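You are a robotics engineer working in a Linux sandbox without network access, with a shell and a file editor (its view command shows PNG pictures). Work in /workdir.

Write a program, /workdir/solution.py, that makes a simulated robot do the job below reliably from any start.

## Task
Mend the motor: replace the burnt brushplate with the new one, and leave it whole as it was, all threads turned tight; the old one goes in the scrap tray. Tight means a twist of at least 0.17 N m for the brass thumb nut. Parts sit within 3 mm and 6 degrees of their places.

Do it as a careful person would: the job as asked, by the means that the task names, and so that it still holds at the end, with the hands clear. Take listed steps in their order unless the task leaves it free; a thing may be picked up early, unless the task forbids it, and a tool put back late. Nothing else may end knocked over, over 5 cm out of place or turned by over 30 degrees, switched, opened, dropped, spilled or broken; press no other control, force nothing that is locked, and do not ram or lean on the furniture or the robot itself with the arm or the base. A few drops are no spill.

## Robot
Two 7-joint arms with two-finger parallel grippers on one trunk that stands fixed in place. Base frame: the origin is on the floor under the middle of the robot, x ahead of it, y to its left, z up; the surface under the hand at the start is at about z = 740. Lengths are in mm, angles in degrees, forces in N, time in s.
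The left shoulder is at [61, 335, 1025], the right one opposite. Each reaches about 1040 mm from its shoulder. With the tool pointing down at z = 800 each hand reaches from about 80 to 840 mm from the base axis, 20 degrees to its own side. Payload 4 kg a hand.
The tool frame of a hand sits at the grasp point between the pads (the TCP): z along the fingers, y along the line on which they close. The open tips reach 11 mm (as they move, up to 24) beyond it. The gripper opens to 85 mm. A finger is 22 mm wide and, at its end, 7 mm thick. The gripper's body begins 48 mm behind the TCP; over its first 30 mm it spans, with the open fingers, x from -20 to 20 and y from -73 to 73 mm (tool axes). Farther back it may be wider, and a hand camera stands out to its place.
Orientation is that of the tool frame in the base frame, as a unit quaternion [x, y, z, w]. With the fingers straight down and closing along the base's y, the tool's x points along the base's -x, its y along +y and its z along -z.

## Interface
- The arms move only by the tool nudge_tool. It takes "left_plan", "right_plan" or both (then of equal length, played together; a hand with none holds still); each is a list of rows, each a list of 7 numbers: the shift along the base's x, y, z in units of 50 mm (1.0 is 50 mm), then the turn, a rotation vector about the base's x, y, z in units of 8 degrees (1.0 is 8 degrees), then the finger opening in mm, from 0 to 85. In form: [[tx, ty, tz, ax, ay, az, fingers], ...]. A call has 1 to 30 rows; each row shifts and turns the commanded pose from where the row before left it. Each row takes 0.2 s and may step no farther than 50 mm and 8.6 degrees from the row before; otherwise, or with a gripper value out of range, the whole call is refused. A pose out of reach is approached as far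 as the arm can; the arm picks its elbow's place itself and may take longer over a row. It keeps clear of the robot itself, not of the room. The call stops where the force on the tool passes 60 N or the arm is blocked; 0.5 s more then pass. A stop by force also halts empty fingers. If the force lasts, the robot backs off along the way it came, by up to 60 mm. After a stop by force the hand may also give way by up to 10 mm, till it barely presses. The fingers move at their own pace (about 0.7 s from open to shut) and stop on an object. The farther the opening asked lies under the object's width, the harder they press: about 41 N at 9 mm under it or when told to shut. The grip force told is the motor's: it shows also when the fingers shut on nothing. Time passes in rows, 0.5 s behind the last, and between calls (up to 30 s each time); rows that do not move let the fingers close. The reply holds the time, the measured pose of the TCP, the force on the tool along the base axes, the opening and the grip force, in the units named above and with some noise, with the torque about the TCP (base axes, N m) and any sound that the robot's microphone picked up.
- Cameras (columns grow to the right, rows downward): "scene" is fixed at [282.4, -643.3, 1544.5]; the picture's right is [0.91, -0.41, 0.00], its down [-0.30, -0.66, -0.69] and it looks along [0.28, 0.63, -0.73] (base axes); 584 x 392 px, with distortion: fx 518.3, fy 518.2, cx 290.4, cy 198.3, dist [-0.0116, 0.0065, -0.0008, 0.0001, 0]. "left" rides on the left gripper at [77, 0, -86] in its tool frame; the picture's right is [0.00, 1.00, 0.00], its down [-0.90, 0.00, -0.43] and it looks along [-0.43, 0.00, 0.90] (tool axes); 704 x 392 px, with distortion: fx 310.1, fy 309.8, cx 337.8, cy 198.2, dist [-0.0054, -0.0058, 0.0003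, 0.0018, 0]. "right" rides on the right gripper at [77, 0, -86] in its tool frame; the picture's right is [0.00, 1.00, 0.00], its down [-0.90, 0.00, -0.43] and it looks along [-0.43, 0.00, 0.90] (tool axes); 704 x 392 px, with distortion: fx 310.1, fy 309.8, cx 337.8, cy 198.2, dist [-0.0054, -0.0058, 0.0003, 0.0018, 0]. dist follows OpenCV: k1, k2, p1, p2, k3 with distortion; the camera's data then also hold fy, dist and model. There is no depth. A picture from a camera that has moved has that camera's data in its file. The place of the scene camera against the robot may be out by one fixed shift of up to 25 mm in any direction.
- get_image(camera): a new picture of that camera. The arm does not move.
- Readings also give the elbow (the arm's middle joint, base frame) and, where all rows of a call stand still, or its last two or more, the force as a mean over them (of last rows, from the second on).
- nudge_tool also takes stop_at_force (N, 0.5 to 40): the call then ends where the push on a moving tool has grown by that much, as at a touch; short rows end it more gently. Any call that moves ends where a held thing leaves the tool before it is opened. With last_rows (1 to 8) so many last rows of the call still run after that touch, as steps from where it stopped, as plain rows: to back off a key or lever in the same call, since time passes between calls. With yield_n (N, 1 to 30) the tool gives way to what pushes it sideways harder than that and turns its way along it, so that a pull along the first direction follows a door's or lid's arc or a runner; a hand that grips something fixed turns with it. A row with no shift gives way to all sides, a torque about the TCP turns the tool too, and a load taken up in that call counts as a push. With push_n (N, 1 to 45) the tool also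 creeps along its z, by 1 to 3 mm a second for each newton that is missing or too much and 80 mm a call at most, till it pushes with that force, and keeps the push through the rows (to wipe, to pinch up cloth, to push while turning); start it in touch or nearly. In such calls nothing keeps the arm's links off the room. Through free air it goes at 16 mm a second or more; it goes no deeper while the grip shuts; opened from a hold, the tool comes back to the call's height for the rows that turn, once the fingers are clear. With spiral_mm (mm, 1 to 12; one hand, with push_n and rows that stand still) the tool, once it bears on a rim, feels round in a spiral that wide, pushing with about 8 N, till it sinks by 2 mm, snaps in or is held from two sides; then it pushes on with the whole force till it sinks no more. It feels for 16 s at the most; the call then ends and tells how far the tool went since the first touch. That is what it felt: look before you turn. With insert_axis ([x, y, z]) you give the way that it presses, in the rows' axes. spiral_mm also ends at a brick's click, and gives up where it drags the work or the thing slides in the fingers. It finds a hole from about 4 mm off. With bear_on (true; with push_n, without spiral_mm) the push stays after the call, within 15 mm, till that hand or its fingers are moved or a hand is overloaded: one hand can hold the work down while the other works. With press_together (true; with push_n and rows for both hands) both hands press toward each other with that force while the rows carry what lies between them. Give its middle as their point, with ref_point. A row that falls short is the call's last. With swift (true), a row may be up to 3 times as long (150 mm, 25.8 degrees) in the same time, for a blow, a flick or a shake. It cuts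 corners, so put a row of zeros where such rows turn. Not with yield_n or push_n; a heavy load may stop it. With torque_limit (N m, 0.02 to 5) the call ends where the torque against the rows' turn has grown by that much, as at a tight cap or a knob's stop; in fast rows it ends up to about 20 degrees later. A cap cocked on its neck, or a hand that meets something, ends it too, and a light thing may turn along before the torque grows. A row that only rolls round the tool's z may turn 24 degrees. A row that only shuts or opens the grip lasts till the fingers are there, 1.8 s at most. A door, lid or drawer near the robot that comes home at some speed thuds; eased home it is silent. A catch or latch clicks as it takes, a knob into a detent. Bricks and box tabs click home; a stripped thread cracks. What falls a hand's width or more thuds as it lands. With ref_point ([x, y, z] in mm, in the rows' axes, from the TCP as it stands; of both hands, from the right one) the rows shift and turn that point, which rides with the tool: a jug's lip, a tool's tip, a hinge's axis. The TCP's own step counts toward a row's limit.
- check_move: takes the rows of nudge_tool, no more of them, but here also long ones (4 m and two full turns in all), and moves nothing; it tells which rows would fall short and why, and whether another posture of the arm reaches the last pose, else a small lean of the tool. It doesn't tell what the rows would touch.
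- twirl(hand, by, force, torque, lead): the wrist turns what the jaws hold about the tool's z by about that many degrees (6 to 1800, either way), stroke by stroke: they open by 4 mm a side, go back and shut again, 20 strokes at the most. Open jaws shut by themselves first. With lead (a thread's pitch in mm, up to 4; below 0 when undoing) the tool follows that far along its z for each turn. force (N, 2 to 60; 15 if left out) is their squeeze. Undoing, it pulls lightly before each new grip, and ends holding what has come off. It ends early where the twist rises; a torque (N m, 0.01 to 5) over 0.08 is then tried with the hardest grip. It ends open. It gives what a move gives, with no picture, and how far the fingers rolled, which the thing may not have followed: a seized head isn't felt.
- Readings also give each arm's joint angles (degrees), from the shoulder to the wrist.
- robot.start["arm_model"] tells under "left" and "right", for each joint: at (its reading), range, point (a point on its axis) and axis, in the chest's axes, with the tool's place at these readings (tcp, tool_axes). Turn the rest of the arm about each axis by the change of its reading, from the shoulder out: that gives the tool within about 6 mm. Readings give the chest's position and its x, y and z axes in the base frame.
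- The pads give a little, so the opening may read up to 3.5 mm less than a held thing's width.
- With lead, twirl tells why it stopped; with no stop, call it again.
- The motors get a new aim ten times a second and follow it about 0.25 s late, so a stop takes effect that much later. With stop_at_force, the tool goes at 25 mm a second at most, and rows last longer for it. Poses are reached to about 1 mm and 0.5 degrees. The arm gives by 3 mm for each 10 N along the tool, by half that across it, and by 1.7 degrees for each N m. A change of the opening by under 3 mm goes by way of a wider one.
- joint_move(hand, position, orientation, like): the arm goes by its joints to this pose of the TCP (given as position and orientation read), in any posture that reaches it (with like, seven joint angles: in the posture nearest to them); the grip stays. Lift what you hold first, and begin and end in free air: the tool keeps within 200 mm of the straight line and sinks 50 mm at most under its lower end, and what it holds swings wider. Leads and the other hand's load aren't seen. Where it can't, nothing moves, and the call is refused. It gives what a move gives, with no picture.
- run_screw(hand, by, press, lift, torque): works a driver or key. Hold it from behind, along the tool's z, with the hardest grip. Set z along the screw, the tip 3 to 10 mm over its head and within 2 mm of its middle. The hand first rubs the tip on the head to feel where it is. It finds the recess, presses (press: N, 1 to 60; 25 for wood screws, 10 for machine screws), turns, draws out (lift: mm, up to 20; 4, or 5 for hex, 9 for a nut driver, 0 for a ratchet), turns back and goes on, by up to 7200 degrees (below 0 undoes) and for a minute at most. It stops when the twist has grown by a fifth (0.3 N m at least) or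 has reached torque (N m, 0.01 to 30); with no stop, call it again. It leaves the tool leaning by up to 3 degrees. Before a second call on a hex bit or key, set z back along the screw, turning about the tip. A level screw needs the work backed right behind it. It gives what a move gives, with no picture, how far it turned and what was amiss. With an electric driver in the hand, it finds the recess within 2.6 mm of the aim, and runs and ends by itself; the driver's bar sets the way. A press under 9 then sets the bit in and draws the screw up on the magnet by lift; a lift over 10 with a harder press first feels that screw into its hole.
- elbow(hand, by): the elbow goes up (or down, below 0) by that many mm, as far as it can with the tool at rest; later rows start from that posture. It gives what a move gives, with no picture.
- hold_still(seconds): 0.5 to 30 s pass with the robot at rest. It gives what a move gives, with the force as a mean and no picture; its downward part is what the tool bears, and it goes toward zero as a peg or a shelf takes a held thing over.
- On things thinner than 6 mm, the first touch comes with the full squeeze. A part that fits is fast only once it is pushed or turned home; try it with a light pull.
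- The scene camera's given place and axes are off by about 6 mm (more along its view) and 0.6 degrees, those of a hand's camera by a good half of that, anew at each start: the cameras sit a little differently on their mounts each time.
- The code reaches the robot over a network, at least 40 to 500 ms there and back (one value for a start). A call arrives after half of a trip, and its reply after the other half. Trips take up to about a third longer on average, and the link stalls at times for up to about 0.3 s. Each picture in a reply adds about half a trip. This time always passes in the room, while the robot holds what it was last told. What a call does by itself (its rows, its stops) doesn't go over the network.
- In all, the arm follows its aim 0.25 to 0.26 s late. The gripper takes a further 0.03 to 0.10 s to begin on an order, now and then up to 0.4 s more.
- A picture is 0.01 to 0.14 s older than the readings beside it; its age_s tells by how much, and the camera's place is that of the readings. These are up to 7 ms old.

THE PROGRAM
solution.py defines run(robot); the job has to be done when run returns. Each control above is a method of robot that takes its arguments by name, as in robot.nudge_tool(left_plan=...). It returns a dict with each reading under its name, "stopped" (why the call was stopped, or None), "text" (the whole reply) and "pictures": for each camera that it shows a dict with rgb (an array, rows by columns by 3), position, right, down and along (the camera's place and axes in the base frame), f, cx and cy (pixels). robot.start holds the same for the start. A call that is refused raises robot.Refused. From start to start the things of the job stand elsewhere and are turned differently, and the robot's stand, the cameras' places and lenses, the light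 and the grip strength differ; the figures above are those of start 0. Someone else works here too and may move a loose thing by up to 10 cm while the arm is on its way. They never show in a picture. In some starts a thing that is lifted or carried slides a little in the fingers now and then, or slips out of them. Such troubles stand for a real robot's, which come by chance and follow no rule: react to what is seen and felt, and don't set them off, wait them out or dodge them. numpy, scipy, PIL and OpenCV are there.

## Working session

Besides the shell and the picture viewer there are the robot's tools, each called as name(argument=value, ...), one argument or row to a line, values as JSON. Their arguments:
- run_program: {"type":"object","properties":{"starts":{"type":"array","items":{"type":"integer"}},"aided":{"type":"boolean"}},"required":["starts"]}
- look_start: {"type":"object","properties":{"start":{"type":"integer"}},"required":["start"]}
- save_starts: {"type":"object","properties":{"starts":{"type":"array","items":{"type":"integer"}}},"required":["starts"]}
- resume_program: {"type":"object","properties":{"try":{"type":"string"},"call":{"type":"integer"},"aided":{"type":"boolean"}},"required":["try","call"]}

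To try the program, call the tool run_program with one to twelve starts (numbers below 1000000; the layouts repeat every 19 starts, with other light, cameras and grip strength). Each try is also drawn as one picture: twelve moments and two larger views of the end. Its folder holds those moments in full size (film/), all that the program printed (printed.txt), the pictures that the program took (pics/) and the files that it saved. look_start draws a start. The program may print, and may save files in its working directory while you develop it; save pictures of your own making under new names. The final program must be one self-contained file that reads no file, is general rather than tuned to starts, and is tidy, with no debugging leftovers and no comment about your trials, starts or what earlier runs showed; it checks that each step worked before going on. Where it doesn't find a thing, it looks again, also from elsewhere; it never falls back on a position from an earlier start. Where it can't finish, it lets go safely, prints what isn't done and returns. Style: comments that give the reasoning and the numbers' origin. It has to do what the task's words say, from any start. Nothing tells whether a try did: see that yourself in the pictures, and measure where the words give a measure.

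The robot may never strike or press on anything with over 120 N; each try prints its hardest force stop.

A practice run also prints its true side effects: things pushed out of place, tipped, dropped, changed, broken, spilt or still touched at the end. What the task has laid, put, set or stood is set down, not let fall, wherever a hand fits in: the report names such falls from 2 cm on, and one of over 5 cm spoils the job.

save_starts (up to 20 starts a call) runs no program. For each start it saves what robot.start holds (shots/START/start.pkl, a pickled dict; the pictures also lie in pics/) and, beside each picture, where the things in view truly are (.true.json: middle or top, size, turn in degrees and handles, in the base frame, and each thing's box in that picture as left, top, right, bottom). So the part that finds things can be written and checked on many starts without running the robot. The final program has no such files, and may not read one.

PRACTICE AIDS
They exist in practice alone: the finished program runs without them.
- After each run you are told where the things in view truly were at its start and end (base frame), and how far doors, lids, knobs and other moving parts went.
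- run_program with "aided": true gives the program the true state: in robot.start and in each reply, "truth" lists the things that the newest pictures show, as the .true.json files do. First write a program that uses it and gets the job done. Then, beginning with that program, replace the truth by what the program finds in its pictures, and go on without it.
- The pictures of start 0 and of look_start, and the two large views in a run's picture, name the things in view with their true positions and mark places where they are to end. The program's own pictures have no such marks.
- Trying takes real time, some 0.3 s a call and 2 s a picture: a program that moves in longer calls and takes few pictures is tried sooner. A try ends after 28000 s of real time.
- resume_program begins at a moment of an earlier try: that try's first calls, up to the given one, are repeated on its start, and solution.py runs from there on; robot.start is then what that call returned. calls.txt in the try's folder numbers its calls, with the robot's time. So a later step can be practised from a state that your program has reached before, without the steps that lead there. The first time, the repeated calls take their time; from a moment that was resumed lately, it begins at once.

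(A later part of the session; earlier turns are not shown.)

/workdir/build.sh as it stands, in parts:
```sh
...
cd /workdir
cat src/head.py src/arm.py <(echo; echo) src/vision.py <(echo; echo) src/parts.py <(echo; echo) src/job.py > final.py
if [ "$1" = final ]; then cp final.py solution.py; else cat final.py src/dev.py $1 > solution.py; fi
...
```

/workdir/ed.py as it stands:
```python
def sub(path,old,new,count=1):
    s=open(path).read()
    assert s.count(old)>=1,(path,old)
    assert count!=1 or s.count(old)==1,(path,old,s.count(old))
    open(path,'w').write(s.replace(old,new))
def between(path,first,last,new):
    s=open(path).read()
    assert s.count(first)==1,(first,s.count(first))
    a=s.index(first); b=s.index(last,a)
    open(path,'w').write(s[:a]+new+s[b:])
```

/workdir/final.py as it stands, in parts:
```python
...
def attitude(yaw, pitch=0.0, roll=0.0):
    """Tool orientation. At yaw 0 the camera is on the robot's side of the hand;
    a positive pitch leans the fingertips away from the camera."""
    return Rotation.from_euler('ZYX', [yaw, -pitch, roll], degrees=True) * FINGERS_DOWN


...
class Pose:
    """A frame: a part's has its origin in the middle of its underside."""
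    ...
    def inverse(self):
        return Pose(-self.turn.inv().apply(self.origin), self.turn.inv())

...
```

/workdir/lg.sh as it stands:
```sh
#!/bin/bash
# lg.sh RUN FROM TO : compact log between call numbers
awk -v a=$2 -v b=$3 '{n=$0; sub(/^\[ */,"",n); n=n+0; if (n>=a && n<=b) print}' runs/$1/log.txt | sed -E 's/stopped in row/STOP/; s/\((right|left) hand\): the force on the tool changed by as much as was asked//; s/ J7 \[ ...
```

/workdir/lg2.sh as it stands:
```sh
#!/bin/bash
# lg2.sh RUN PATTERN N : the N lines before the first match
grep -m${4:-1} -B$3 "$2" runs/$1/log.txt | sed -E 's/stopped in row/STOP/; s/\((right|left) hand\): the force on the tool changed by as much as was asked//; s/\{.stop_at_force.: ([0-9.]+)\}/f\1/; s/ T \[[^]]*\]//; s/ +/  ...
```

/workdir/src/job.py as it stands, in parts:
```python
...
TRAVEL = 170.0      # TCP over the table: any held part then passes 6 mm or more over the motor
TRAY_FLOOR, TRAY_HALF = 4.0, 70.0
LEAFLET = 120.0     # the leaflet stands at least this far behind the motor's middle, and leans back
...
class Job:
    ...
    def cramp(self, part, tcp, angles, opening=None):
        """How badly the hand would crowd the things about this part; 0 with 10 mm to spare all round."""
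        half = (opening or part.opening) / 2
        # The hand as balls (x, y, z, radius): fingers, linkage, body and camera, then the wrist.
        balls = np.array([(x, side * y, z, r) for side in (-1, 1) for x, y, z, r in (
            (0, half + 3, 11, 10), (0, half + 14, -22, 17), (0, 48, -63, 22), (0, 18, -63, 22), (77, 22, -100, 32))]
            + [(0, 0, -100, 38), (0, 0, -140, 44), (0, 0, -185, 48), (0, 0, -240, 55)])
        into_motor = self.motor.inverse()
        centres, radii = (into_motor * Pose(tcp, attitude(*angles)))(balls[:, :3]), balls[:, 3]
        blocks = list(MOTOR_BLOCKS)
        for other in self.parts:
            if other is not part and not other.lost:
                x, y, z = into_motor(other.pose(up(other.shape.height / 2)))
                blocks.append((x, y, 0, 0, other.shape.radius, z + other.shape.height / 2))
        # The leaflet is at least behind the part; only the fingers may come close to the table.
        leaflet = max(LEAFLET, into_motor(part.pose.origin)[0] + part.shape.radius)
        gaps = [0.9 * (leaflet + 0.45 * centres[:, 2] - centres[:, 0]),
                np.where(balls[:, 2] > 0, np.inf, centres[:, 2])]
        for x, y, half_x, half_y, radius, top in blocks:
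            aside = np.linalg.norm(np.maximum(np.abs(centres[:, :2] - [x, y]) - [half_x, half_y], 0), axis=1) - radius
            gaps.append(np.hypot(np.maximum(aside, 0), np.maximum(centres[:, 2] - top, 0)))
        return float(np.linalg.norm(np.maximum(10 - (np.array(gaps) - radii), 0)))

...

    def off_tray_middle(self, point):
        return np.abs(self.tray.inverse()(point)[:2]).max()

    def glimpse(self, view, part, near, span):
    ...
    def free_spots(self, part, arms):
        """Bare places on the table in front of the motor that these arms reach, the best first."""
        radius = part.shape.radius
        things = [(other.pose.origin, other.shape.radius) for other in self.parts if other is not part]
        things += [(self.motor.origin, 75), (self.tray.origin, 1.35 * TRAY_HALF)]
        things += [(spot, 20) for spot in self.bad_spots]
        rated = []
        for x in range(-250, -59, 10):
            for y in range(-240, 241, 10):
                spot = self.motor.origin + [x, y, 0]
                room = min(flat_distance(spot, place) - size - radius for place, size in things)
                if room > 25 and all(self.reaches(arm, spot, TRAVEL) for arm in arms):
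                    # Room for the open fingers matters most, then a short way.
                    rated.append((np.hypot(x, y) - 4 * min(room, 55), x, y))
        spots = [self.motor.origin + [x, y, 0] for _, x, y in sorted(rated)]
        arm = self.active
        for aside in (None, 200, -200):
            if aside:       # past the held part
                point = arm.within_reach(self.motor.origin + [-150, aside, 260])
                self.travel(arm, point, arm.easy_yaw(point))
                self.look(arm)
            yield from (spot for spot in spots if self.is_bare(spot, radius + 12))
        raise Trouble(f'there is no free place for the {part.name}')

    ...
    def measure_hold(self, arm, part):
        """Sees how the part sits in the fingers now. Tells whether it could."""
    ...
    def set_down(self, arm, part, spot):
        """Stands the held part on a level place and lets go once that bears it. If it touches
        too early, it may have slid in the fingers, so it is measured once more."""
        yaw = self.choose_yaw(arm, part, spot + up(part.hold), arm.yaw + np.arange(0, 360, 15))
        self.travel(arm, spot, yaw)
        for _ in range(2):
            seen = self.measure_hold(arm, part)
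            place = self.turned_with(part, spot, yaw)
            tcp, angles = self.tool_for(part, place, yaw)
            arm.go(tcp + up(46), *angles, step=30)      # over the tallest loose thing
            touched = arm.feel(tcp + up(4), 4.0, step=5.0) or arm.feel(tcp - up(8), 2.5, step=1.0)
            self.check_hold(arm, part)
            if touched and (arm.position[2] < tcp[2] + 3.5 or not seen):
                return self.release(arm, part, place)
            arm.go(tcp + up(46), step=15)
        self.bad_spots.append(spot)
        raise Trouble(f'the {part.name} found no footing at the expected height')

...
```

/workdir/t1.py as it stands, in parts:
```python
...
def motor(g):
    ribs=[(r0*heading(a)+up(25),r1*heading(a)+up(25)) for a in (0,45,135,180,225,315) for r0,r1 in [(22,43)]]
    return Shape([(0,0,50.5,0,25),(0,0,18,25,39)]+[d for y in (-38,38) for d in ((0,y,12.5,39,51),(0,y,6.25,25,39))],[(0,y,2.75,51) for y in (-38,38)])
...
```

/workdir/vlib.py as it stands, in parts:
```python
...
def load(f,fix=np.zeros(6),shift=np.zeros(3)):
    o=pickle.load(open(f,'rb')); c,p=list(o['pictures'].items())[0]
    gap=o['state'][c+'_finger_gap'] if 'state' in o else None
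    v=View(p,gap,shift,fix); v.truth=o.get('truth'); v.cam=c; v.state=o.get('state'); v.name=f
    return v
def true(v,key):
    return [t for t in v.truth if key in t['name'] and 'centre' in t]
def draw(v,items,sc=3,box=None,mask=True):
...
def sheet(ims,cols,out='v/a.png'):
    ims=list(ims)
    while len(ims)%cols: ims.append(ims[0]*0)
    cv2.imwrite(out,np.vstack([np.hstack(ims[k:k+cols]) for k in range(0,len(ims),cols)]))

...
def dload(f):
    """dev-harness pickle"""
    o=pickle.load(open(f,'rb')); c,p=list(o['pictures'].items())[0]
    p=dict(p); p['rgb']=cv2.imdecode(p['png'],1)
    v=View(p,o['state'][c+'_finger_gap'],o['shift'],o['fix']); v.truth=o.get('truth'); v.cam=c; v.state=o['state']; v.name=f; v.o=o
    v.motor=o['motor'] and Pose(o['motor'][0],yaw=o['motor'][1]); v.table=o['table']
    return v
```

```bash
cd /workdir; ./lg2.sh 033_start0 "no footing" 62 | cut -c1-215
```

```text
[115 338.2] nudge r 5 [458.2 28.9 974.7] d [-0.4 1. -0.2] [-0.3 0.1 0.1] F [-0.8, 0.0, -0.1] gap 85.2 0.1 J7 [ 71. 52. 90. 102.]
[116 338.2] picture lookouts
[116 338.2] > survey cover
[117 342.1] nudge r 4 [495.1 110.5 924.6] d [-1. -0.3 -0.3] [-0.3 -0. 0.1] F [-0.3, 0.3, -0.2] gap 85.2 0.0 J7 [ 54. 57. 91. 107.]
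[118 343.4] nudge r 2 [495.3 111.2 924.7] d [-0.8 0.4 -0.2] [-0.3 -0. 0.1] F [0.7, 0.7, 0.1] gap 85.2 0.1 J7 [ 54. 57. 91. 107.]
[119 343.4] picture survey
[120 347.9] nudge r 15 [495.3 111.1 924.5] d [-0.8 0.3 -0.4] [-110.4 0.1 -0.2] F [-0.1, 0.1, -1.0] gap 85.2 0.1 J7 [53. 43. 86. 3.]
[121 347.9] picture survey
[122 352.4] nudge r 15 [496.1 111.3 924.8] d [ 0. 0.5 -0.1] [139.6 0.2 0.2] F [0.1, 0.8, -0.6] gap 85.2 0.1 J7 [ 53. 25. 80. -99.]
[123 352.4] picture survey
[123 352.4] < survey merit 1.40 cover: err [-0.5 1.1 -1.3] yaw -130.9 tilt 177.5 | true [496.0, 110.0, 760.0] -159.0 179
[123 352.4] > rescue cover
[123 352.4] > lean_over
[124 368.6] nudge r 22 [534. 142.9 910.5] d [0.7 1.5 0.6] [-50.3 -0. 0. ] F [0.1, 0.0, -0.3] gap 85.2 0.0 J7 [36. 50. 92. 68.]
[126 370.4] nudge r 3 [533.2 143.5 864.4] d [-0.1 2.1 1.5] [-50.4 -2.7 0. ] F [-0.3, 0.5, 0.6] gap 85.2 0.1 J7 [42. 51. 86. 66.]
[126 370.4] < lean_over ('right', (array([533.3, 141.4, 788.6]), array([-49.9, -2.5, 0.1])), True)
[127 371.7] nudge r 2 [534. 142.5 864.2] d [0.1 1.8 1.2] [-50.4 -2.7 0. ] F [0.4, -0.8, 0.1] gap 26.3 0.1 J7 [42. 51. 86. 66.]
[128 375.0] nudge r 12 f6.0 [534.5 140.7 808.2] d [ 0.6 -0. 0.3] [-50.4 -2.6 -0.1] F [0.2, -0.6, 0.7] gap 26.3 0.0 J7 [46. 52. 80. 65.]
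[129 376.3] nudge r 2 [534.6 141. 808.7] d [0.7 0.3 0.8] [-50.4 -2.7 0. ] F [0.2, -0.4, -0.4] gap 26.3 0.0 J7 [46. 52. 80. 65.]
[130 377.6] nudge r 2 [534.5 141. 808.5] d [0.6 0.3 0.6] [-50.4 -2.7 0. ] F [-0.6, -0.5, -1.0] gap 26.3 0.1 J7 [46. 52. 80. 65.]
[131 379.5] nudge r 5 f6.0 [532.8 142.1 788. ] d [-0.5 0.7 -0.6] [-50.4 -2.6 -0.1] F [0.6, -0.3, -0.6] gap 26.3 0.2 J7 [47. 52. 78. 64.]
[132 381.0] nudge r 1 [532.9 142.1 788.3] d [-0.2 0.4 -0. ] [-50.3 -2.6 0.1] F [0.1, -0.5, -0.2] gap 4.6 38.5 J7 [48. 52. 78. 64.]
[133 382.3] nudge r 2 [532.9 142.3 788.3] d [-0.2 0.6 -0. ] [-50.3 -2.6 0.1] F [-0.9, -1.2, 0.3] gap 4.6 38.4 J7 [48. 52. 78. 64.]
[133 382.3] > lift cover
[134 384.0] nudge r 4 f20.0 [533.2 142.1 802.9] d [0.1 0.4 0.3] [-50.3 -2.5 0.1] F [0.1, -0.4, -1.6] gap 4.6 38.7 J7 [47. 53. 80. 64.]
[135 385.9] nudge r 5 [533.7 140.5 909.1] d [ 0.6 -1.3 -0.8] [-50.4 -0. 0. ] F [-0.1, 0.1, -1.9] gap 4.6 38.9 J7 [37. 50. 92. 68.]
[135 385.9] > turn_over cover cover
[136 390.2] nudge r 17 [ 420.8 -149.7 999.9] d [0.8 0.3 0. ] [179.7 0.5 0. ] F [0.1, -0.1, -1.6] gap 4.6 38.7 J7 [ 96. 16. 70. -43.]
[137 393.4] nudge r 12 [ 419.4 -149.7 999.3] d [-0.6 0.3 -0.6] [180. 0.5 -90. ] F [-0.3, 1.0, -1.9] gap 4.6 38.7 J7 [118. -25. 40. 31.]
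[138 398.2] nudge l 18 [420.9 151.8 998.9] d [ 0.9 1.8 -1. ] [179.7 0. -0.3] F [-1.0, 0.0, 0.2] gap 85.4 0.0 J7 [ 97. 1. 67. -27.]
[139 402.7] nudge l 18 [ 421. 150.6 1000.6] d [ 0.7 -0. 1. ] [-179.8 44.9 90. ] F [0.8, -1.0, 0.4] gap 85.4 0.0 J7 [119. -69. 89. 31.]
[140 404.6] nudge r 5 [419.1 0.6 998.3] d [-0.9 0.6 -1.6] [-179.8 0.5 -89.9] F [-0.7, -0.1, -1.7] gap 4.6 38.4 J7 [122. -32. 12. 36.]
[141 406.0] nudge l 3 [ 419.1 75.3 1047. ] d [1.3 0.1 0.3] [-179.9 44.8 90. ] F [0.6, 0.6, -0.6] gap 54.4 0.0 J7 [123. -80. 85. 27.]
[142 407.1] nudge l 1 f6.0 [ 419. 75.2 1047. ] d [ 1.2 -0. 0.3] [-179.8 44.9 90. ] F [0.4, -0.1, -0.5] gap 54.4 0.0 J7 [123. -80. 85. 27.]
[143 408.4] nudge l 2 [ 417.4 75.9 1047. ] d [-0.4 0.7 0.3] [-179.8 44.9 90. ] F [-0.1, 1.2, 0.2] gap 54.4 0.1 J7 [123. -80. 85. 27.]
[144 409.7] nudge l 2 [ 417.4 75.8 1047. ] d [-0.4 0.5 0.3] [-179.8 44.9 90. ] F [-0.6, 0.9, 0.1] gap 54.4 0.1 J7 [123. -80. 85. 27.]
[145 411.4] nudge l 4 f6.0 [ 417. 59.3 1047. ] d [-0.9 -0.4 0.3] [-180. 44.9 89.9] F [-0.9, 0.9, -0.8] gap 54.4 0.2 J7 [123. -82. 83. 28.]
[146 412.9] nudge l 1 [ 417.8 60. 1047.6] d [0.3 0.5 0.7] [-179.9 44.8 90.1] F [0.1, 0.0, 0.7] gap 35.7 41.0 J7 [123. -82. 84. 28.]
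[147 414.2] nudge l 2 [ 417.7 60. 1047.6] d [0.2 0.5 0.7] [-180. 44.8 90.2] F [0.3, 0.4, 0.7] gap 35.7 40.8 J7 [123. -82. 84. 28.]
[147 414.2] > release cover
[148 415.4] nudge r 1 [419.7 1.1 998. ] d [-0.2 1.1 -1.8] [-179.8 0.5 -89.9] F [0.5, -0.3, 0.3] gap 26.1 0.0 J7 [122. -32. 12. 36.]
[149 416.5] nudge r 1 [419.7 1. 997.9] d [-0.2 1. -1.9] [-179.8 0.5 -89.9] F [1.1, -0.2, 0.0] gap 26.1 0.1 J7 [122. -32. 12. 36.]
[150 418.2] nudge r 4 [420.3 -17.8 998.7] d [ 0.3 1.4 -1.1] [-179.8 0.5 -89.9] F [0.1, 0.0, -1.1] gap 26.1 0.2 J7 [122. -31. 15. 36.]
[151 419.7] nudge l 3 [ 419. 151.9 1001.2] d [-1. 1.9 1.3] [-179.7 44.9 89.8] F [-0.7, -0.3, 0.1] gap 35.7 40.6 J7 [119. -69. 89. 31.]
[152 421.2] nudge r 3 [ 420. -149.1 998.5] d [-0. 0.9 -1.4] [179.8 0.5 -89.8] F [-0.5, -0.1, -0.5] gap 26.1 0.1 J7 [118. -26. 40. 31.]
[153 425.3] nudge r 12 [ 419.2 -150.7 999.2] d [-0.8 -0.7 -0.7] [179.5 0.1 -0.1] F [1.1, 0.0, 0.3] gap 26.1 0.2 J7 [ 96. 15. 69. -42.]
[154 430.0] nudge r 18 [ 298.9 -499. 1068. ] d [-1.1 1. -1.9] [-40.9 0.3 -0. ] F [-0.2, -0.5, 0.7] gap 85.2 0.0 J7 [103. 37. 94. 123.]
[154 430.0] > set_down cover
[155 434.6] nudge l 18 [ 419.1 150.7 1000. ] d [-0.9 0.7 0.1] [-179.8 -0.2 -0.1] F [-0.4, -0.4, 0.4] gap 35.7 40.9 J7 [ 97. 1. 67. -27.]
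[156 440.2] nudge l 23 [404.2 -98.2 908. ] d [-0.7 1.4 -1.9] [0.5 0. 0.1] F [-0.3, -0.4, 0.6] gap 35.1 41.2 J7 [ 75. 30. 70. 107.]
[156 440.2] > measure_hold cover
[157 440.2] picture measure_hold
[157 440.2] < measure_hold held [ 8.3 0.6 45.1] [71.7 -1.9 1.1] cover: err [-5.5 -0.1 6.4] yaw 127.8 tilt 2.2 | true [402.0, -98.0, 876.0] 71.0 1
[158 442.8] nudge l 4 [410.9 -98.7 831.9] d [-1. 0.3 0.7] [ 0. 1.4 -1.4] F [0.9, 0.2, -0.2] gap 35.1 41.1 J7 [ 82. 35. 58. 104.]
[159 445.8] nudge l 9 f4.0 [410.7 -98.5 791.8] d [-1.2 0.5 2.6] [ 0. 1.3 -0.9] F [0.0, 0.2, -0.3] gap 35.1 41.0 J7 [ 83. 37. 54. 102.] STOP 9 
[160 447.5] nudge l 4 [411.1 -97.2 830.7] d [-0.8 1.8 -0.5] [ 0. 1.5 -1.6] F [0.0, -0.9, 0.1] gap 35.1 40.6 J7 [ 82. 35. 58. 104.]
[160 447.5] > measure_hold cover
[161 447.5] picture measure_hold
[161 447.5] < measure_hold held [ 8.4 1. 45.1] [70.9 -1.9 1.1] cover: err [-5.1 0.6 6.9] yaw 129.1 tilt 0.2 | true [409.0, -98.0, 798.0] 70.0 1
[162 449.5] nudge l 2 [410.6 -98.1 829.8] d [-1.4 1.3 -1.4] [ 0. 1.5 -1.6] F [0.5, 0.4, -0.5] gap 35.1 40.2 J7 [ 82. 35. 58. 103.]
[163 452.5] nudge l 9 f4.0 [411.8 -99.1 792. ] d [-0.2 0.3 2.8] [ 0. 1.4 -1.1] F [0.4, 0.1, 0.0] gap 35.1 40.5 J7 [ 83. 37. 54. 102.] STOP 9 
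[164 454.2] nudge l 4 [411.1 -99.7 830.2] d [-0.9 -0.3 -1. ] [ 0.1 1.4 -1.1] F [-0.1, 0.1, -0.1] gap 35.1 40.9 J7 [ 82. 35. 58. 103.]
[164 454.2] TROUBLE the cover found no footing at the expected height
```

```bash
cd /workdir && ./lg2.sh 033_start6 "no footing" 42 | cut -c1-215; echo; ./lg2.sh 033_start10 "no footing" 56 | cut -c1-215
```

```text
[434 906.0] nudge r 15 [586.1 1.1 959.9] d [1.2 0.9 0.8] [139.8 0.1 -0.1] F [-0.7, 0.3, -0.5] gap 84.7 0.0 J7 [ 51. -14. 83. -65.]
[435 906.0] picture survey
[435 906.0] < survey merit 1.32 burnt brushplate: err [-0.2 -0.6 -0. ] yaw 0.3 tilt 31.8 | true [586.0, 51.0, 819.0] -86.0 31
[435 906.0] > rescue burnt brushplate
[435 906.0] > lean_over
[435 906.0] < lean_over ('right', (array([585.9, 57.9, 830.8]), array([-36.8, 20.1, -25. ])), False)
[435 906.0] > lean_over
[435 906.0] < lean_over ('right', (array([585.9, 57.9, 830.8]), array([-216.8, -20.1, 25. ])), False)
[435 906.0] > lean_over
[435 906.0] < lean_over ('right', (array([585.9, 57.9, 830.8]), array([-135.9, 23.4, 22. ])), False)
[435 906.0] > lean_over
[435 906.0] < lean_over ('right', (array([588.5, 56.8, 833.4]), array([-41.9, 9.1, -23.7])), False)
[435 906.0] > lean_over
[435 906.0] < lean_over ('right', (array([588.5, 56.8, 833.4]), array([-221.9, -9.1, 23.7])), False)
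[435 906.0] > lean_over
[436 923.8] nudge r 23 [ 299.3 -498.3 1069.4] d [-0.7 1.7 -0.7] [-40.9 0.4 0.2] F [-0.3, 0.1, 0.0] gap 84.7 0.1 J7 [105. 2. 78. 172.]
[437 927.7] nudge l 14 [585. 57.8 909.2] d [-0.9 -0.1 -0.9] [142.9 -0. -0.3] F [0.1, 1.0, 0.4] gap 85.2 0.0 J7 [ 66. -18. 72. 21.]
[439 929.7] nudge l 7 [585.7 58.8 870.9] d [-0.2 0.9 0.1] [143.3 -20. 24.9] F [-0.4, -0.3, 0.8] gap 85.2 0.0 J7 [ 85. -43. 54. 57.]
[439 929.7] < lean_over ('left', (array([585.9, 57.9, 830.8]), array([143.2, -20.1, 25. ])), True)
[440 930.7] nudge l 2 [586. 64.9 871. ] d [0.1 0.5 0.2] [143.4 -20. 25. ] F [0.1, 0.3, 1.1] gap 80.5 0.0 J7 [ 85. -44. 55. 58.]
[441 932.4] nudge l 6 f6.0 [585.4 64.4 840.2] d [-0.5 0. -1.2] [143.4 -20. 25. ] F [-0.1, 0.1, -0.4] gap 80.5 0.1 J7 [ 86. -45. 51. 61.]
[442 933.4] nudge l 2 [585.9 64.3 841.4] d [ 0. -0.1 0. ] [143.4 -20. 25. ] F [0.5, -0.9, -0.3] gap 80.5 0.0 J7 [ 86. -45. 51. 61.]
[443 934.3] nudge l 2 [585.8 64.3 841.3] d [-0.1 -0.1 -0.1] [143.4 -20. 25. ] F [-0.1, 0.0, 0.1] gap 80.5 0.0 J7 [ 86. -45. 51. 61.]
[444 935.9] nudge l 4 f6.0 [585.8 58. 831. ] d [-0.1 0.1 0.2] [143.4 -20. 25. ] F [-0.2, 0.4, 0.9] gap 80.5 0.1 J7 [ 86. -46. 50. 61.]
[445 937.5] nudge l 1 [586. 58.3 831.4] d [0.2 0.4 0.5] [143.4 -20. 24.9] F [-0.4, 0.3, -0.2] gap 67.9 34.4 J7 [ 86. -46. 50. 61.]
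[446 938.5] nudge l 2 [586. 58.3 831.4] d [0.2 0.4 0.5] [143.4 -20. 24.9] F [-0.3, 0.5, 0.2] gap 67.9 35.1 J7 [ 86. -46. 50. 61.]
[446 938.5] > lift burnt brushplate
[447 940.5] nudge l 7 [585.7 58.3 910.9] d [-0.1 0.4 0.8] [143.3 0.1 0. ] F [-0.3, 0.3, -1.1] gap 67.9 34.4 J7 [ 65. -18. 73. 21.]
[447 940.5] > set_down burnt brushplate
[448 944.7] nudge l 18 [385.6 191.2 910. ] d [ 0.7 1. -0.1] [8.3 0. 0.1] F [-0.2, -0.1, -0.5] gap 67.9 35.2 J7 [115. 3. 48. 145.]
[448 944.7] > measure_hold burnt brushplate
[449 944.7] picture measure_hold
[449 944.7] < measure_hold held [ 1. 3. 20.7] [134.6 0.7 0.3] burnt brushplate: err [-1.7 3.1 5.8] yaw 0.7 tilt 0.8 | true [386.0, 191.0, 891.0] 143.0 1
[450 946.5] nudge l 5 [387.3 187.5 807.2] d [1.2 0.2 0.4] [8. 0.6 0.1] F [1.4, 0.4, -0.6] gap 67.9 34.6 J7 [122. 6. 28. 142.]
[451 949.2] nudge l 9 f4.0 [386.7 187.9 766.4] d [0.6 0.6 1.6] [8.1 0.6 0.1] F [0.3, -0.2, 0.2] gap 67.9 34.5 J7 [124. 8. 21. 141.] STOP 9 
[452 950.6] nudge l 4 [386.9 187.9 807.6] d [0.8 0.6 0.8] [8.1 0.6 0.1] F [-0.1, 0.7, 0.2] gap 67.9 34.7 J7 [122. 7. 28. 141.]
[452 950.6] > measure_hold burnt brushplate
[453 950.6] picture measure_hold
[453 950.6] < measure_hold held [ 0.9 3. 20.7] [134.6 0.7 0.3] burnt brushplate: err [-1.2 2.8 6.4] yaw 0.5 tilt 0.3 | true [387.0, 188.0, 788.0] 143.0 0
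[454 951.8] nudge l 2 [386.8 187.9 807.4] d [0.8 0.7 0.6] [8.1 0.6 0.1] F [0.4, -1.1, -0.5] gap 67.9 35.0 J7 [122. 7. 28. 141.]
[455 954.6] nudge l 9 f4.0 [386.7 187. 766.5] d [ 0.7 -0.2 1.7] [8.1 0.5 0.1] F [-0.6, 0.3, 0.6] gap 67.9 34.8 J7 [124. 9. 21. 140.] STOP 9 
[456 955.9] nudge l 4 [386.4 186.3 807.2] d [ 0.4 -0.9 0.4] [8.1 0.6 0.1] F [0.5, -0.1, -1.6] gap 67.9 34.8 J7 [122. 8. 28. 140.]
[456 955.9] TROUBLE the burnt brushplate found no footing at the expected height

[290 619.0] nudge l 15 [220.6 16. 924.6] d [-0.5 0.3 -0.2] [-140. 0.4 -0.2] F [1.0, 0.2, -0.5] gap 84.8 0.0 J7 [ 114. 0. 51. -103.]
[291 619.0] picture survey
[291 619.0] < survey merit 1.57 insulating disc: err [-0.7 -0.3 0.8] yaw 51.9 tilt 179.3 | true [221.0, 16.0, 745.0] -10.0 180
[291 619.0] > rescue insulating disc
[291 619.0] > lean_over
[292 631.5] nudge l 2 [220.5 16. 910.3] d [0.1 0.2 0.5] [-138.2 0.4 -0.5] F [-0.4, 0.2, -0.7] gap 84.8 0.3 J7 [ 115. 0. 49. -104.]
[294 632.8] nudge l 3 [220.2 16.9 862.7] d [-0.2 1.1 -0.1] [-138.3 0.9 -0.2] F [0.2, -0.2, -0.8] gap 84.8 0.0 J7 [ 120. -0. 39. -104.]
[294 632.8] < lean_over ('left', (array([220.4, 15.8, 761.6]), array([221.9, 0.6, 0. ])), True)
[295 634.0] nudge l 2 [220.2 16.9 862.8] d [-0.3 1. 0. ] [-138.3 0.9 -0.2] F [-0.1, -0.4, -0.1] gap 78.1 0.1 J7 [ 120. -0. 39. -104.]
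[296 638.3] nudge l 19 f6.0 [219.9 16.2 769.8] d [-0.6 0.3 -0.1] [-138.3 0.9 -0.2] F [-0.4, 0.0, -0.4] gap 78.1 0.0 J7 [ 124. -0. 21. -103.]
[297 639.3] nudge l 2 [220.5 15.5 769.7] d [ 0. -0.4 -0.2] [-138.3 0.9 -0.2] F [0.1, 0.0, -0.2] gap 78.1 0.1 J7 [ 124. -0. 21. -103.]
[298 640.3] nudge l 2 [220.4 15.5 769.6] d [-0.1 -0.4 -0.3] [-138.3 0.9 -0.2] F [0.3, 0.3, 0.0] gap 78.1 0.0 J7 [ 124. -0. 21. -103.]
[299 641.5] nudge l 3 f6.0 [220.1 15.9 761.3] d [-0.3 0.1 -0.3] [-138.3 0.9 -0.2] F [-0.1, -0.1, 0.2] gap 78.1 0.0 J7 [ 124. -0. 20. -103.]
[300 643.1] nudge l 1 [220.1 15.9 761.8] d [-0.2 0. 0.3] [-138.3 0.9 -0.2] F [0.9, 0.1, -0.3] gap 61.1 36.3 J7 [ 124. -0. 20. -103.]
[301 644.1] nudge l 2 [220.1 15.9 761.8] d [-0.2 0. 0.3] [-138.3 0.9 -0.2] F [0.3, 0.7, -0.2] gap 61.1 36.8 J7 [ 124. -0. 20. -103.]
[301 644.1] > lift insulating disc
[302 645.5] nudge l 4 f20.0 [220.5 15.8 774.7] d [ 0.2 -0.1 0.2] [-138.3 0.9 -0.2] F [0.3, 0.5, 0.1] gap 61.1 36.2 J7 [ 124. -1. 22. -103.]
[303 647.2] nudge l 6 [220.1 16.5 910.9] d [-0.2 0.7 1.1] [-138.3 0.4 -0.3] F [1.3, -0.9, -0.8] gap 61.1 37.0 J7 [ 115. -0. 49. -104.]
[303 647.2] > turn_over insulating disc insulating disc
[304 649.3] nudge l 7 [ 421.6 151.2 1000.2] d [1.6 1.2 0.4] [-180. 0.2 -0.2] F [0.3, 0.3, 0.6] gap 61.1 36.5 J7 [ 96. 12. 69. -38.]
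[305 652.3] nudge l 12 [ 420.7 151. 1000. ] d [0.6 0.9 0.2] [179.8 -0.1 89.7] F [-0.2, -0.5, 0.0] gap 61.1 37.0 J7 [118. -44. 51. 50.]
[306 656.7] nudge r 18 [ 419.9 -149.3 1000.2] d [-0.1 0.7 0.4] [179.9 -0.2 -0.2] F [0.8, -0.4, 0.0] gap 84.8 0.0 J7 [ 97. 0. 67. -27.]
[307 660.9] nudge r 18 [ 420.6 -149.3 1000.8] d [0.6 0.6 1. ] [179.6 45.3 -90.1] F [-0.1, 0.4, 0.3] gap 84.8 0.0 J7 [119. -69. 88. 31.]
[308 662.5] nudge l 5 [420.2 0.5 999.5] d [ 0.2 0.5 -0.3] [179.8 0. 89.7] F [0.0, -0.1, 0.3] gap 61.1 36.5 J7 [122. -64. 24. 66.]
[309 663.8] nudge r 4 [420.9 -48.2 999. ] d [ 0.4 0.8 -0.9] [179.9 45.3 -90.2] F [-0.1, -0.1, 0.2] gap 35.8 0.1 J7 [123. -83. 81. 35.]
[310 664.6] nudge r 1 f6.0 [421.1 -48.6 999.2] d [ 0.6 0.4 -0.2] [179.7 45.3 -90.1] F [0.0, 0.0, -0.4] gap 35.8 0.0 J7 [123. -83. 81. 35.]
[311 665.6] nudge r 2 [421.1 -48.6 999.1] d [ 0.6 0.4 -0.3] [179.7 45.3 -90.1] F [0.2, 0.0, 0.1] gap 35.8 0.0 J7 [123. -83. 81. 35.]
[312 666.5] nudge r 2 [421.1 -48.6 999.1] d [ 0.6 0.4 -0.2] [179.7 45.3 -90.1] F [0.0, -0.2, -0.5] gap 35.8 0.1 J7 [123. -83. 81. 35.]
[313 667.9] nudge r 4 f6.0 [ 420.3 -36.5 1000.2] d [-0.1 0.5 0.8] [179.8 45.3 -90.2] F [0.3, 0.9, 0.2] gap 35.8 0.0 J7 [123. -85. 80. 35.]
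[314 669.1] nudge r 1 [420.5 -37.4 999.8] d [ 0.1 -0.6 0.1] [-179.9 45.6 -90.6] F [0.2, -1.3, -0.6] gap 19.9 37.0 J7 [123. -85. 80. 35.]
[315 670.0] nudge r 2 [420.5 -37.4 999.8] d [ 0.1 -0.6 0.1] [-179.9 45.6 -90.6] F [-0.6, -0.3, 0.3] gap 19.9 36.9 J7 [123. -85. 80. 35.]
[315 670.0] > release insulating disc
[316 671.0] nudge l 1 [420.5 0.7 999.9] d [0.5 0.7 0.1] [179.8 0. 89.8] F [0.3, 0.2, -0.1] gap 78.8 0.0 J7 [122. -64. 24. 66.]
[317 671.8] nudge l 1 [ 420.5 0.7 1000. ] d [0.5 0.7 0.2] [179.8 -0.1 89.8] F [-0.1, 0.2, -0.4] gap 78.8 0.1 J7 [122. -64. 24. 66.]
[318 673.0] nudge l 3 [420.3 8.6 999.6] d [ 0.3 0.3 -0.2] [179.8 0. 89.8] F [0.0, 0.2, -0.7] gap 78.8 0.0 J7 [122. -63. 25. 65.]
[319 674.1] nudge r 3 [ 420.1 -150.1 1000.2] d [ 0.1 -0.1 0.4] [-180. 45.6 -90.4] F [-0.1, -0.6, -0.3] gap 19.9 37.0 J7 [119. -69. 89. 31.]
[320 675.5] nudge l 4 [ 420.3 151.3 1000. ] d [0.3 1.3 0.2] [180. -0.2 89.8] F [-0.4, 1.3, 0.1] gap 78.8 0.0 J7 [118. -45. 51. 51.]
[321 678.5] nudge l 12 [ 420.5 150.9 1000. ] d [0.5 0.9 0.2] [179.9 0.2 -0.3] F [-0.8, -0.8, -0.3] gap 78.8 0.0 J7 [ 96. 12. 69. -38.]
[322 682.7] nudge l 18 [ 299.8 500.6 1070.1] d [-0.2 0.6 0.3] [40.4 0.2 -0.2] F [-0.7, 0.3, 0.6] gap 85.4 0.0 J7 [103. 40. 99. 118.]
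[322 682.7] > set_down insulating disc
[323 687.1] nudge r 18 [ 419.8 -149.9 1000.5] d [-0.2 0.1 0.7] [179.9 -0.2 -0.5] F [0.7, 0.1, 0.3] gap 19.9 37.2 J7 [ 97. 0. 67. -27.]
[324 692.2] nudge r 23 [374.2 101.5 909.5] d [-0.6 1.4 -0.3] [-0.3 -0.1 -0.6] F [-0.1, 0.0, 0.2] gap 19.9 36.7 J7 [ 78. 30. 69. 103.]
[324 692.2] > measure_hold insulating disc
[325 692.2] picture measure_hold
[325 692.2] < measure_hold held [-1.3 2.4 23.8] [44.7 0.9 -0.7] insulating disc: err [1.3 2.7 2.7] yaw -39.0 tilt 1.2 | true [374.0, 101.0, 888.0] -96.0 1
[326 694.1] nudge r 5 [373. 98.6 810.1] d [-1. 1. 0.5] [ 0.1 -1. -0.2] F [0.7, -0.4, 0.1] gap 19.9 36.5 J7 [ 85. 35. 57. 100.]
[327 696.5] nudge r 9 f4.0 [373.1 98.3 767.3] d [-0.9 0.7 -0.3] [ 0.1 -1. -0.2] F [0.3, -0.5, 0.3] gap 19.9 37.3 J7 [86. 37. 52. 99.]
[328 697.6] nudge r 12 f2.5 [373.1 98.4 767.2] d [-0.9 0.8 11.6] [ 0.1 -1. -0.2] F [1.2, -0.1, 0.3] gap 19.9 37.3 J7 [86. 37. 52. 99.] STOP 3 
[329 699.0] nudge r 4 [374.1 97.8 810.1] d [0.1 0.2 0.5] [ 0.1 -1. -0.2] F [0.6, 1.0, -0.1] gap 19.9 36.9 J7 [ 85. 35. 57. 100.]
[329 699.0] > measure_hold insulating disc
[330 699.0] picture measure_hold
[330 699.0] < measure_hold held [-1.2 2.4 23.8] [44.7 0.9 -0.7] insulating disc: err [1.9 2.1 3.3] yaw -39.6 tilt 0.4 | true [373.0, 98.0, 788.0] -95.0 0
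[331 700.3] nudge r 2 [373.9 97.8 809.7] d [-0.2 0.2 0.1] [ 0.1 -1. -0.2] F [0.3, 0.0, -0.6] gap 19.9 36.9 J7 [ 85. 35. 57. 100.]
[332 702.7] nudge r 9 f4.0 [373.8 97.9 767.3] d [-0.3 0.3 -0.3] [ 0.1 -1. -0.2] F [-0.1, 0.7, 0.5] gap 19.9 36.8 J7 [86. 37. 52. 99.]
[333 704.0] nudge r 12 f2.5 [373.6 97.8 767.3] d [-0.5 0.2 11.7] [ 0.1 -1. -0.2] F [0.1, 0.0, -0.1] gap 19.9 37.0 J7 [86. 37. 52. 99.] STOP 3 
[334 705.3] nudge r 4 [374.2 98.2 810. ] d [0.1 0.6 0.4] [ 0.1 -1. -0.2] F [0.8, -1.1, -0.4] gap 19.9 36.8 J7 [ 85. 35. 57. 100.]
[334 705.3] TROUBLE the insulating disc found no footing at the expected height
```

```bash
cd /workdir && ./lg.sh 033_start6 456 480 | cut -c1-190 | tail -32; ./lg2.sh 033_start8 "no room for the hand" 9 | cut -c1-200; cat > t51.py <<'E'
from vlib import *
fs=sorted(glob.glob('runs/033_start6/p4[67]*.pkl')); print(fs)
ims=[draw(dload(f),[],1) for f in fs[-3:]]+[draw(dload(sorted(glob.glob('runs/033_start8/p2[67]*.pkl'))[-1]),[],1)]
sheet(ims,2)
E
python3 t51.py
```

```text
[456 955.9] nudge l 4 [386.4 186.3 807.2] d [ 0.4 -0.9 0.4] [8.1 0.6 0.1] F [0.5, -0.1, -1.6] gap 67.9 34.8
[456 955.9] TROUBLE the burnt brushplate found no footing at the expected height
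[456 955.9] > free_hand
[457 957.1] nudge l 3 [386.1 186.4 806.9] d [ 0.1 -0.8 0.1] [8.1 0.6 0.1] F [0.2, 0.5, -0.4] gap 67.9 35.0
[457 957.1] > lift burnt brushplate
[458 958.7] nudge l 5 [386.5 187. 909.9] d [ 0.5 -0.2 -0.2] [8.1 0.1 0.1] F [-0.2, 0.5, -0.4] gap 67.9 34.6
[458 958.7] > set_down burnt brushplate
[459 961.5] nudge l 11 [ 374.9 -219.5 909.4] d [-0. 0.3 -0.7] [ 8.1 0.1 -0. ] F [-0.7, 0.2, -1.1] gap 67.9 35.0
[459 961.5] > measure_hold burnt brushplate
[460 961.5] picture measure_hold
[460 961.5] < measure_hold held [ 0.9 3. 20.7] [134.5 0.7 0.3] burnt brushplate: err [-1.3 2.4 5.2] yaw 0.7 tilt 0.7 | true [375.0, -219.0, 891.0] 143.0 1
[461 963.4] nudge l 5 [ 376.5 -222.9 807.7] d [ 0.5 -0.1 0.9] [8. 0.9 0.2] F [0.0, -0.1, -0.1] gap 67.9 34.6
[462 965.7] nudge l 9 f4.0 [ 376.3 -223.5 766.8] d [ 0.3 -0.7 2. ] [8. 0.7 0.1] F [-1.0, -0.2, 2.1] gap 67.9 35.1
[463 966.8] nudge l 14 f2.5 [ 376.2 -223.4 766.9] d [ 0.2 -0.6 14.1] [8.1 0.8 0.2] F [0.2, -0.5, 0.8] gap 67.9 35.1 STOP 3 
[464 968.1] nudge l 4 [ 375.8 -222.4 806.1] d [-0.2 0.4 -0.7] [8. 0.8 0.3] F [-0.1, 0.5, -0.5] gap 67.9 34.7
[464 968.1] > measure_hold burnt brushplate
[465 968.1] picture measure_hold
[465 968.1] < measure_hold held [ 0.9 3. 20.7] [134.5 0.7 0.3] burnt brushplate: err [-1.2 2.6 5.9] yaw 0.5 tilt 0.1 | true [376.0, -222.0, 787.0] 143.0 0
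[466 969.4] nudge l 2 [ 375.9 -222.4 806.1] d [-0.1 0.4 -0.7] [8. 0.9 0.3] F [0.5, 0.7, -1.3] gap 67.9 34.7
[467 972.1] nudge l 9 f4.0 [ 376.4 -222.2 766.5] d [0.4 0.6 1.7] [8. 0.9 0.3] F [0.4, 0.4, 0.1] gap 67.9 35.2 STOP 9 
[468 973.5] nudge l 4 [ 375.3 -223. 806.9] d [-0.7 -0.2 0.1] [8. 0.9 0.2] F [-0.1, 0.9, 0.0] gap 67.9 34.7
[468 973.5] TROUBLE the burnt brushplate found no footing at the expected height
[468 973.5] > free_hand
[469 974.6] nudge l 3 [ 375.3 -222.8 806.7] d [-0.7 -0. -0.1] [8. 0.9 0.3] F [0.5, -0.1, -0.5] gap 67.9 34.6
[469 974.6] > lift burnt brushplate
[470 976.2] nudge l 5 [ 375.1 -222.6 910.4] d [-0.9 0.2 0.3] [8. 0.1 0.2] F [-0.1, 0.0, 0.2] gap 67.9 35.0
[471 979.0] nudge l 11 [434.1 200.5 999.5] d [-0.8 0.3 -0.6] [-0.2 0.1 -0.1] F [-0.4, 0.0, 0.0] gap 67.9 34.8
[472 979.0] picture free_spots
[473 981.8] nudge l 10 [ 434.8 -200.5 999.2] d [-0.1 -0.7 -0.9] [-0.2 0.1 -0.1] F [-0.2, 0.0, 0.0] gap 67.9 35.0
[474 981.8] picture free_spots
[474 981.8] TROUBLE there is no free place for the burnt brushplate
[277 648.7] picture survey
[277 648.7] < survey merit -0.13 insulating disc: err [ 5.3 117.2 18.9] yaw 92.5 tilt 110.4 | true [632.0, -200.0, 745.0] 28.0 180
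[277 648.7] > rescue insulating disc
[277 648.7] > lean_over
[278 670.2] nudge r 8 [ 631.7 -200.3 911.5] d [-0.1 -0. 1.6] [-166. -0.3 -0.2] F [-0.9, -0.3, 0.1] gap 84.9 0.0 J7 [ 67. -10. 70. 8.]
[280 671.5] nudge r 3 [ 631.9 -200.3 863.5] d [ 0.1 -0. 0.6] [-166.1 -1.8 -0.7] F [0.5, 0.2, 0.1] gap 84.9 0.1 J7 [ 73. -11. 61. 9.]
[280 671.5] < lean_over ('right', (array([ 631.8, -200.3, 762.9]), array([-166. , -1.4, -0.4])), True)
[281 672.7] nudge r 2 [ 631.9 -200.3 863.5] d [0.2 0.1 0.5] [-166.1 -1.8 -0.7] F [0.1, -0.1, -0.1] gap 78.3 0.1 J7 [ 73. -11. 61. 9.]
[282 677.4] nudge r 19 f6.0 [ 632.8 -200.3 778.4] d [1.1 0.1 7.2] [-166.1 -1.8 -0.5] F [-1.3, 0.6, 3.3] gap 78.3 0.7 J7 [ 77. -12. 50. 10.] STOP 19 
[282 677.4] TROUBLE there is no room for the hand at the insulating disc
['runs/033_start6/p460_measure_hold.pkl', 'runs/033_start6/p465_measure_hold.pkl', 'runs/033_start6/p472_free_spots.pkl', 'runs/033_start6/p474_free_spots.pkl']
```

View /workdir/v/a.png

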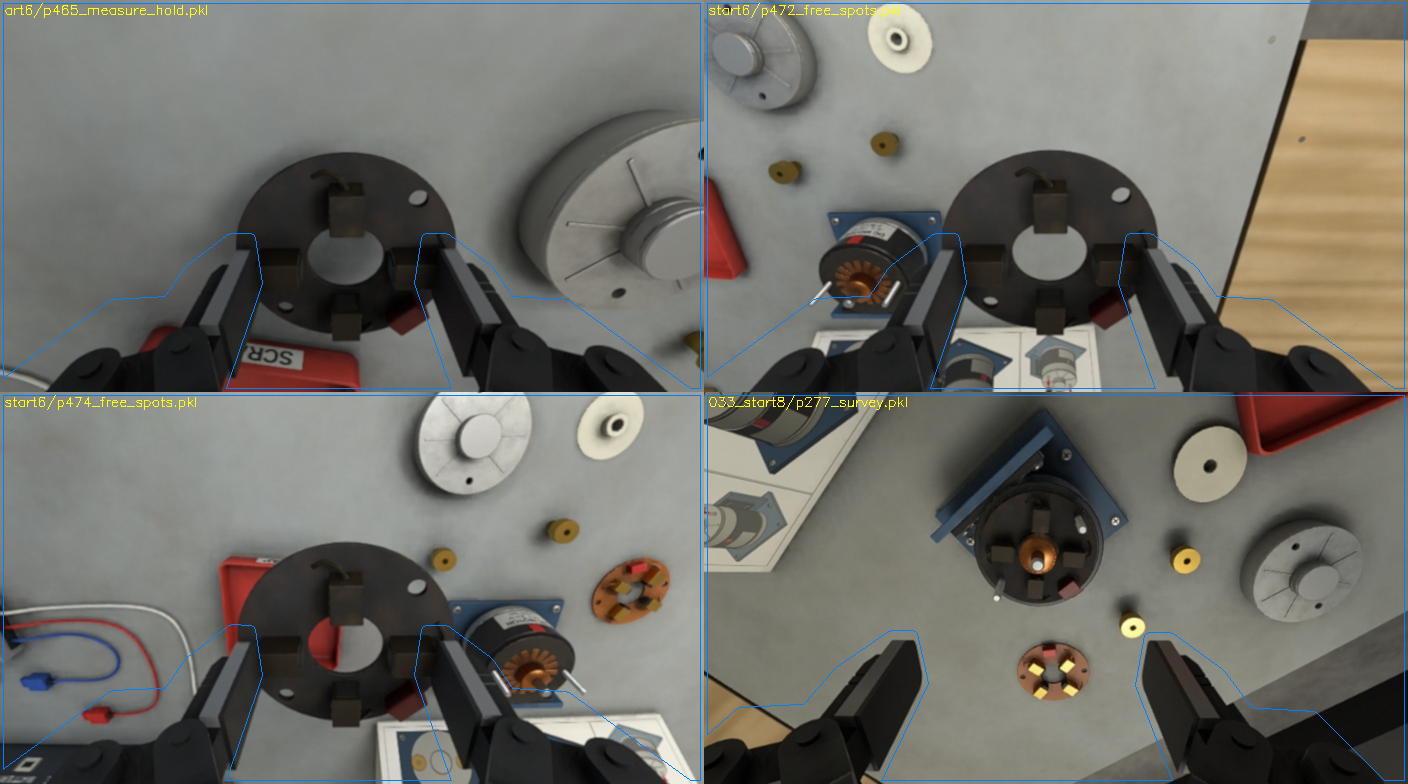

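```bash
cd /workdir && python3 - <<'E'
from ed import *
J='src/job.py'
sub(J,'''        into_motor = self.motor.inverse()
        centres, radii = (into_motor * Pose(tcp, attitude(*angles)))(balls[:, :3]), balls[:, 3]
''','''        into_motor = self.motor.inverse()
        centres, radii = (into_motor * Pose(tcp, attitude(*angles)))(balls[:, :3]), balls[:, 3]
        off_wall = np.abs(self.off_tray_middle(self.motor(centres)) - TRAY_HALF)
''')
sub(J,'''                np.where(balls[:, 2] > 0, np.inf, centres[:, 2])]
''','''                np.where(balls[:, 2] > 0, np.inf, centres[:, 2]),
                np.hypot(off_wall, np.maximum(centres[:, 2] - TRAY_TOP, 0))]
''')
sub(J,'''    def off_tray_middle(self, point):
        return np.abs(self.tray.inverse()(point)[:2]).max()
''','''    def off_tray_middle(self, points):
        return np.abs(self.tray.inverse()(points)[..., :2]).max(-1)
''')
sub(J,"TRAY_FLOOR, TRAY_HALF = 4.0, 70.0","TRAY_FLOOR, TRAY_TOP, TRAY_HALF = 4.0, 24.0, 70.0")
sub(J,"for y in range(-240, 241, 10):","for y in range(-300, 301, 10):")
sub(J,"            seen = self.measure_hold(arm, part)\n","            seen = arm.calibrated and self.measure_hold(arm, part)\n")
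E
./build.sh; python3 - <<'E'
import json,glob
for f in glob.glob('/workdir/shots/1/**/*scene*.true.json',recursive=True):
    d=json.load(open(f)); d=d if isinstance(d,list) else d.get('things',d)
    print([t for t in d if 'tray' in t['name']])
E
```

```text
1871 solution.py
[{'name': 'scrap tray', 'top': [563.0, -226.0, 744.0], 'size': [134.0, 134.0], 'yaw': -90.0}, {'name': 'scrap tray', 'centre': [563.0, -226.0, 752.0], 'size': [140.0, 140.0, 25.0], 'yaw': -90.0, 'tilt': 0, 'foot_top_z': [740.0, 765.0], 'box': [310, 171, 379, 216]}]
```

```bash
cd /workdir && sed -i 's/TRAY_FLOOR, TRAY_TOP, TRAY_HALF = 4.0, 24.0, 70.0/TRAY_FLOOR, TRAY_TOP, TRAY_HALF = 4.0, 25.0, 70.0/' src/job.py && ./build.sh
```

```text
1871 solution.py
```

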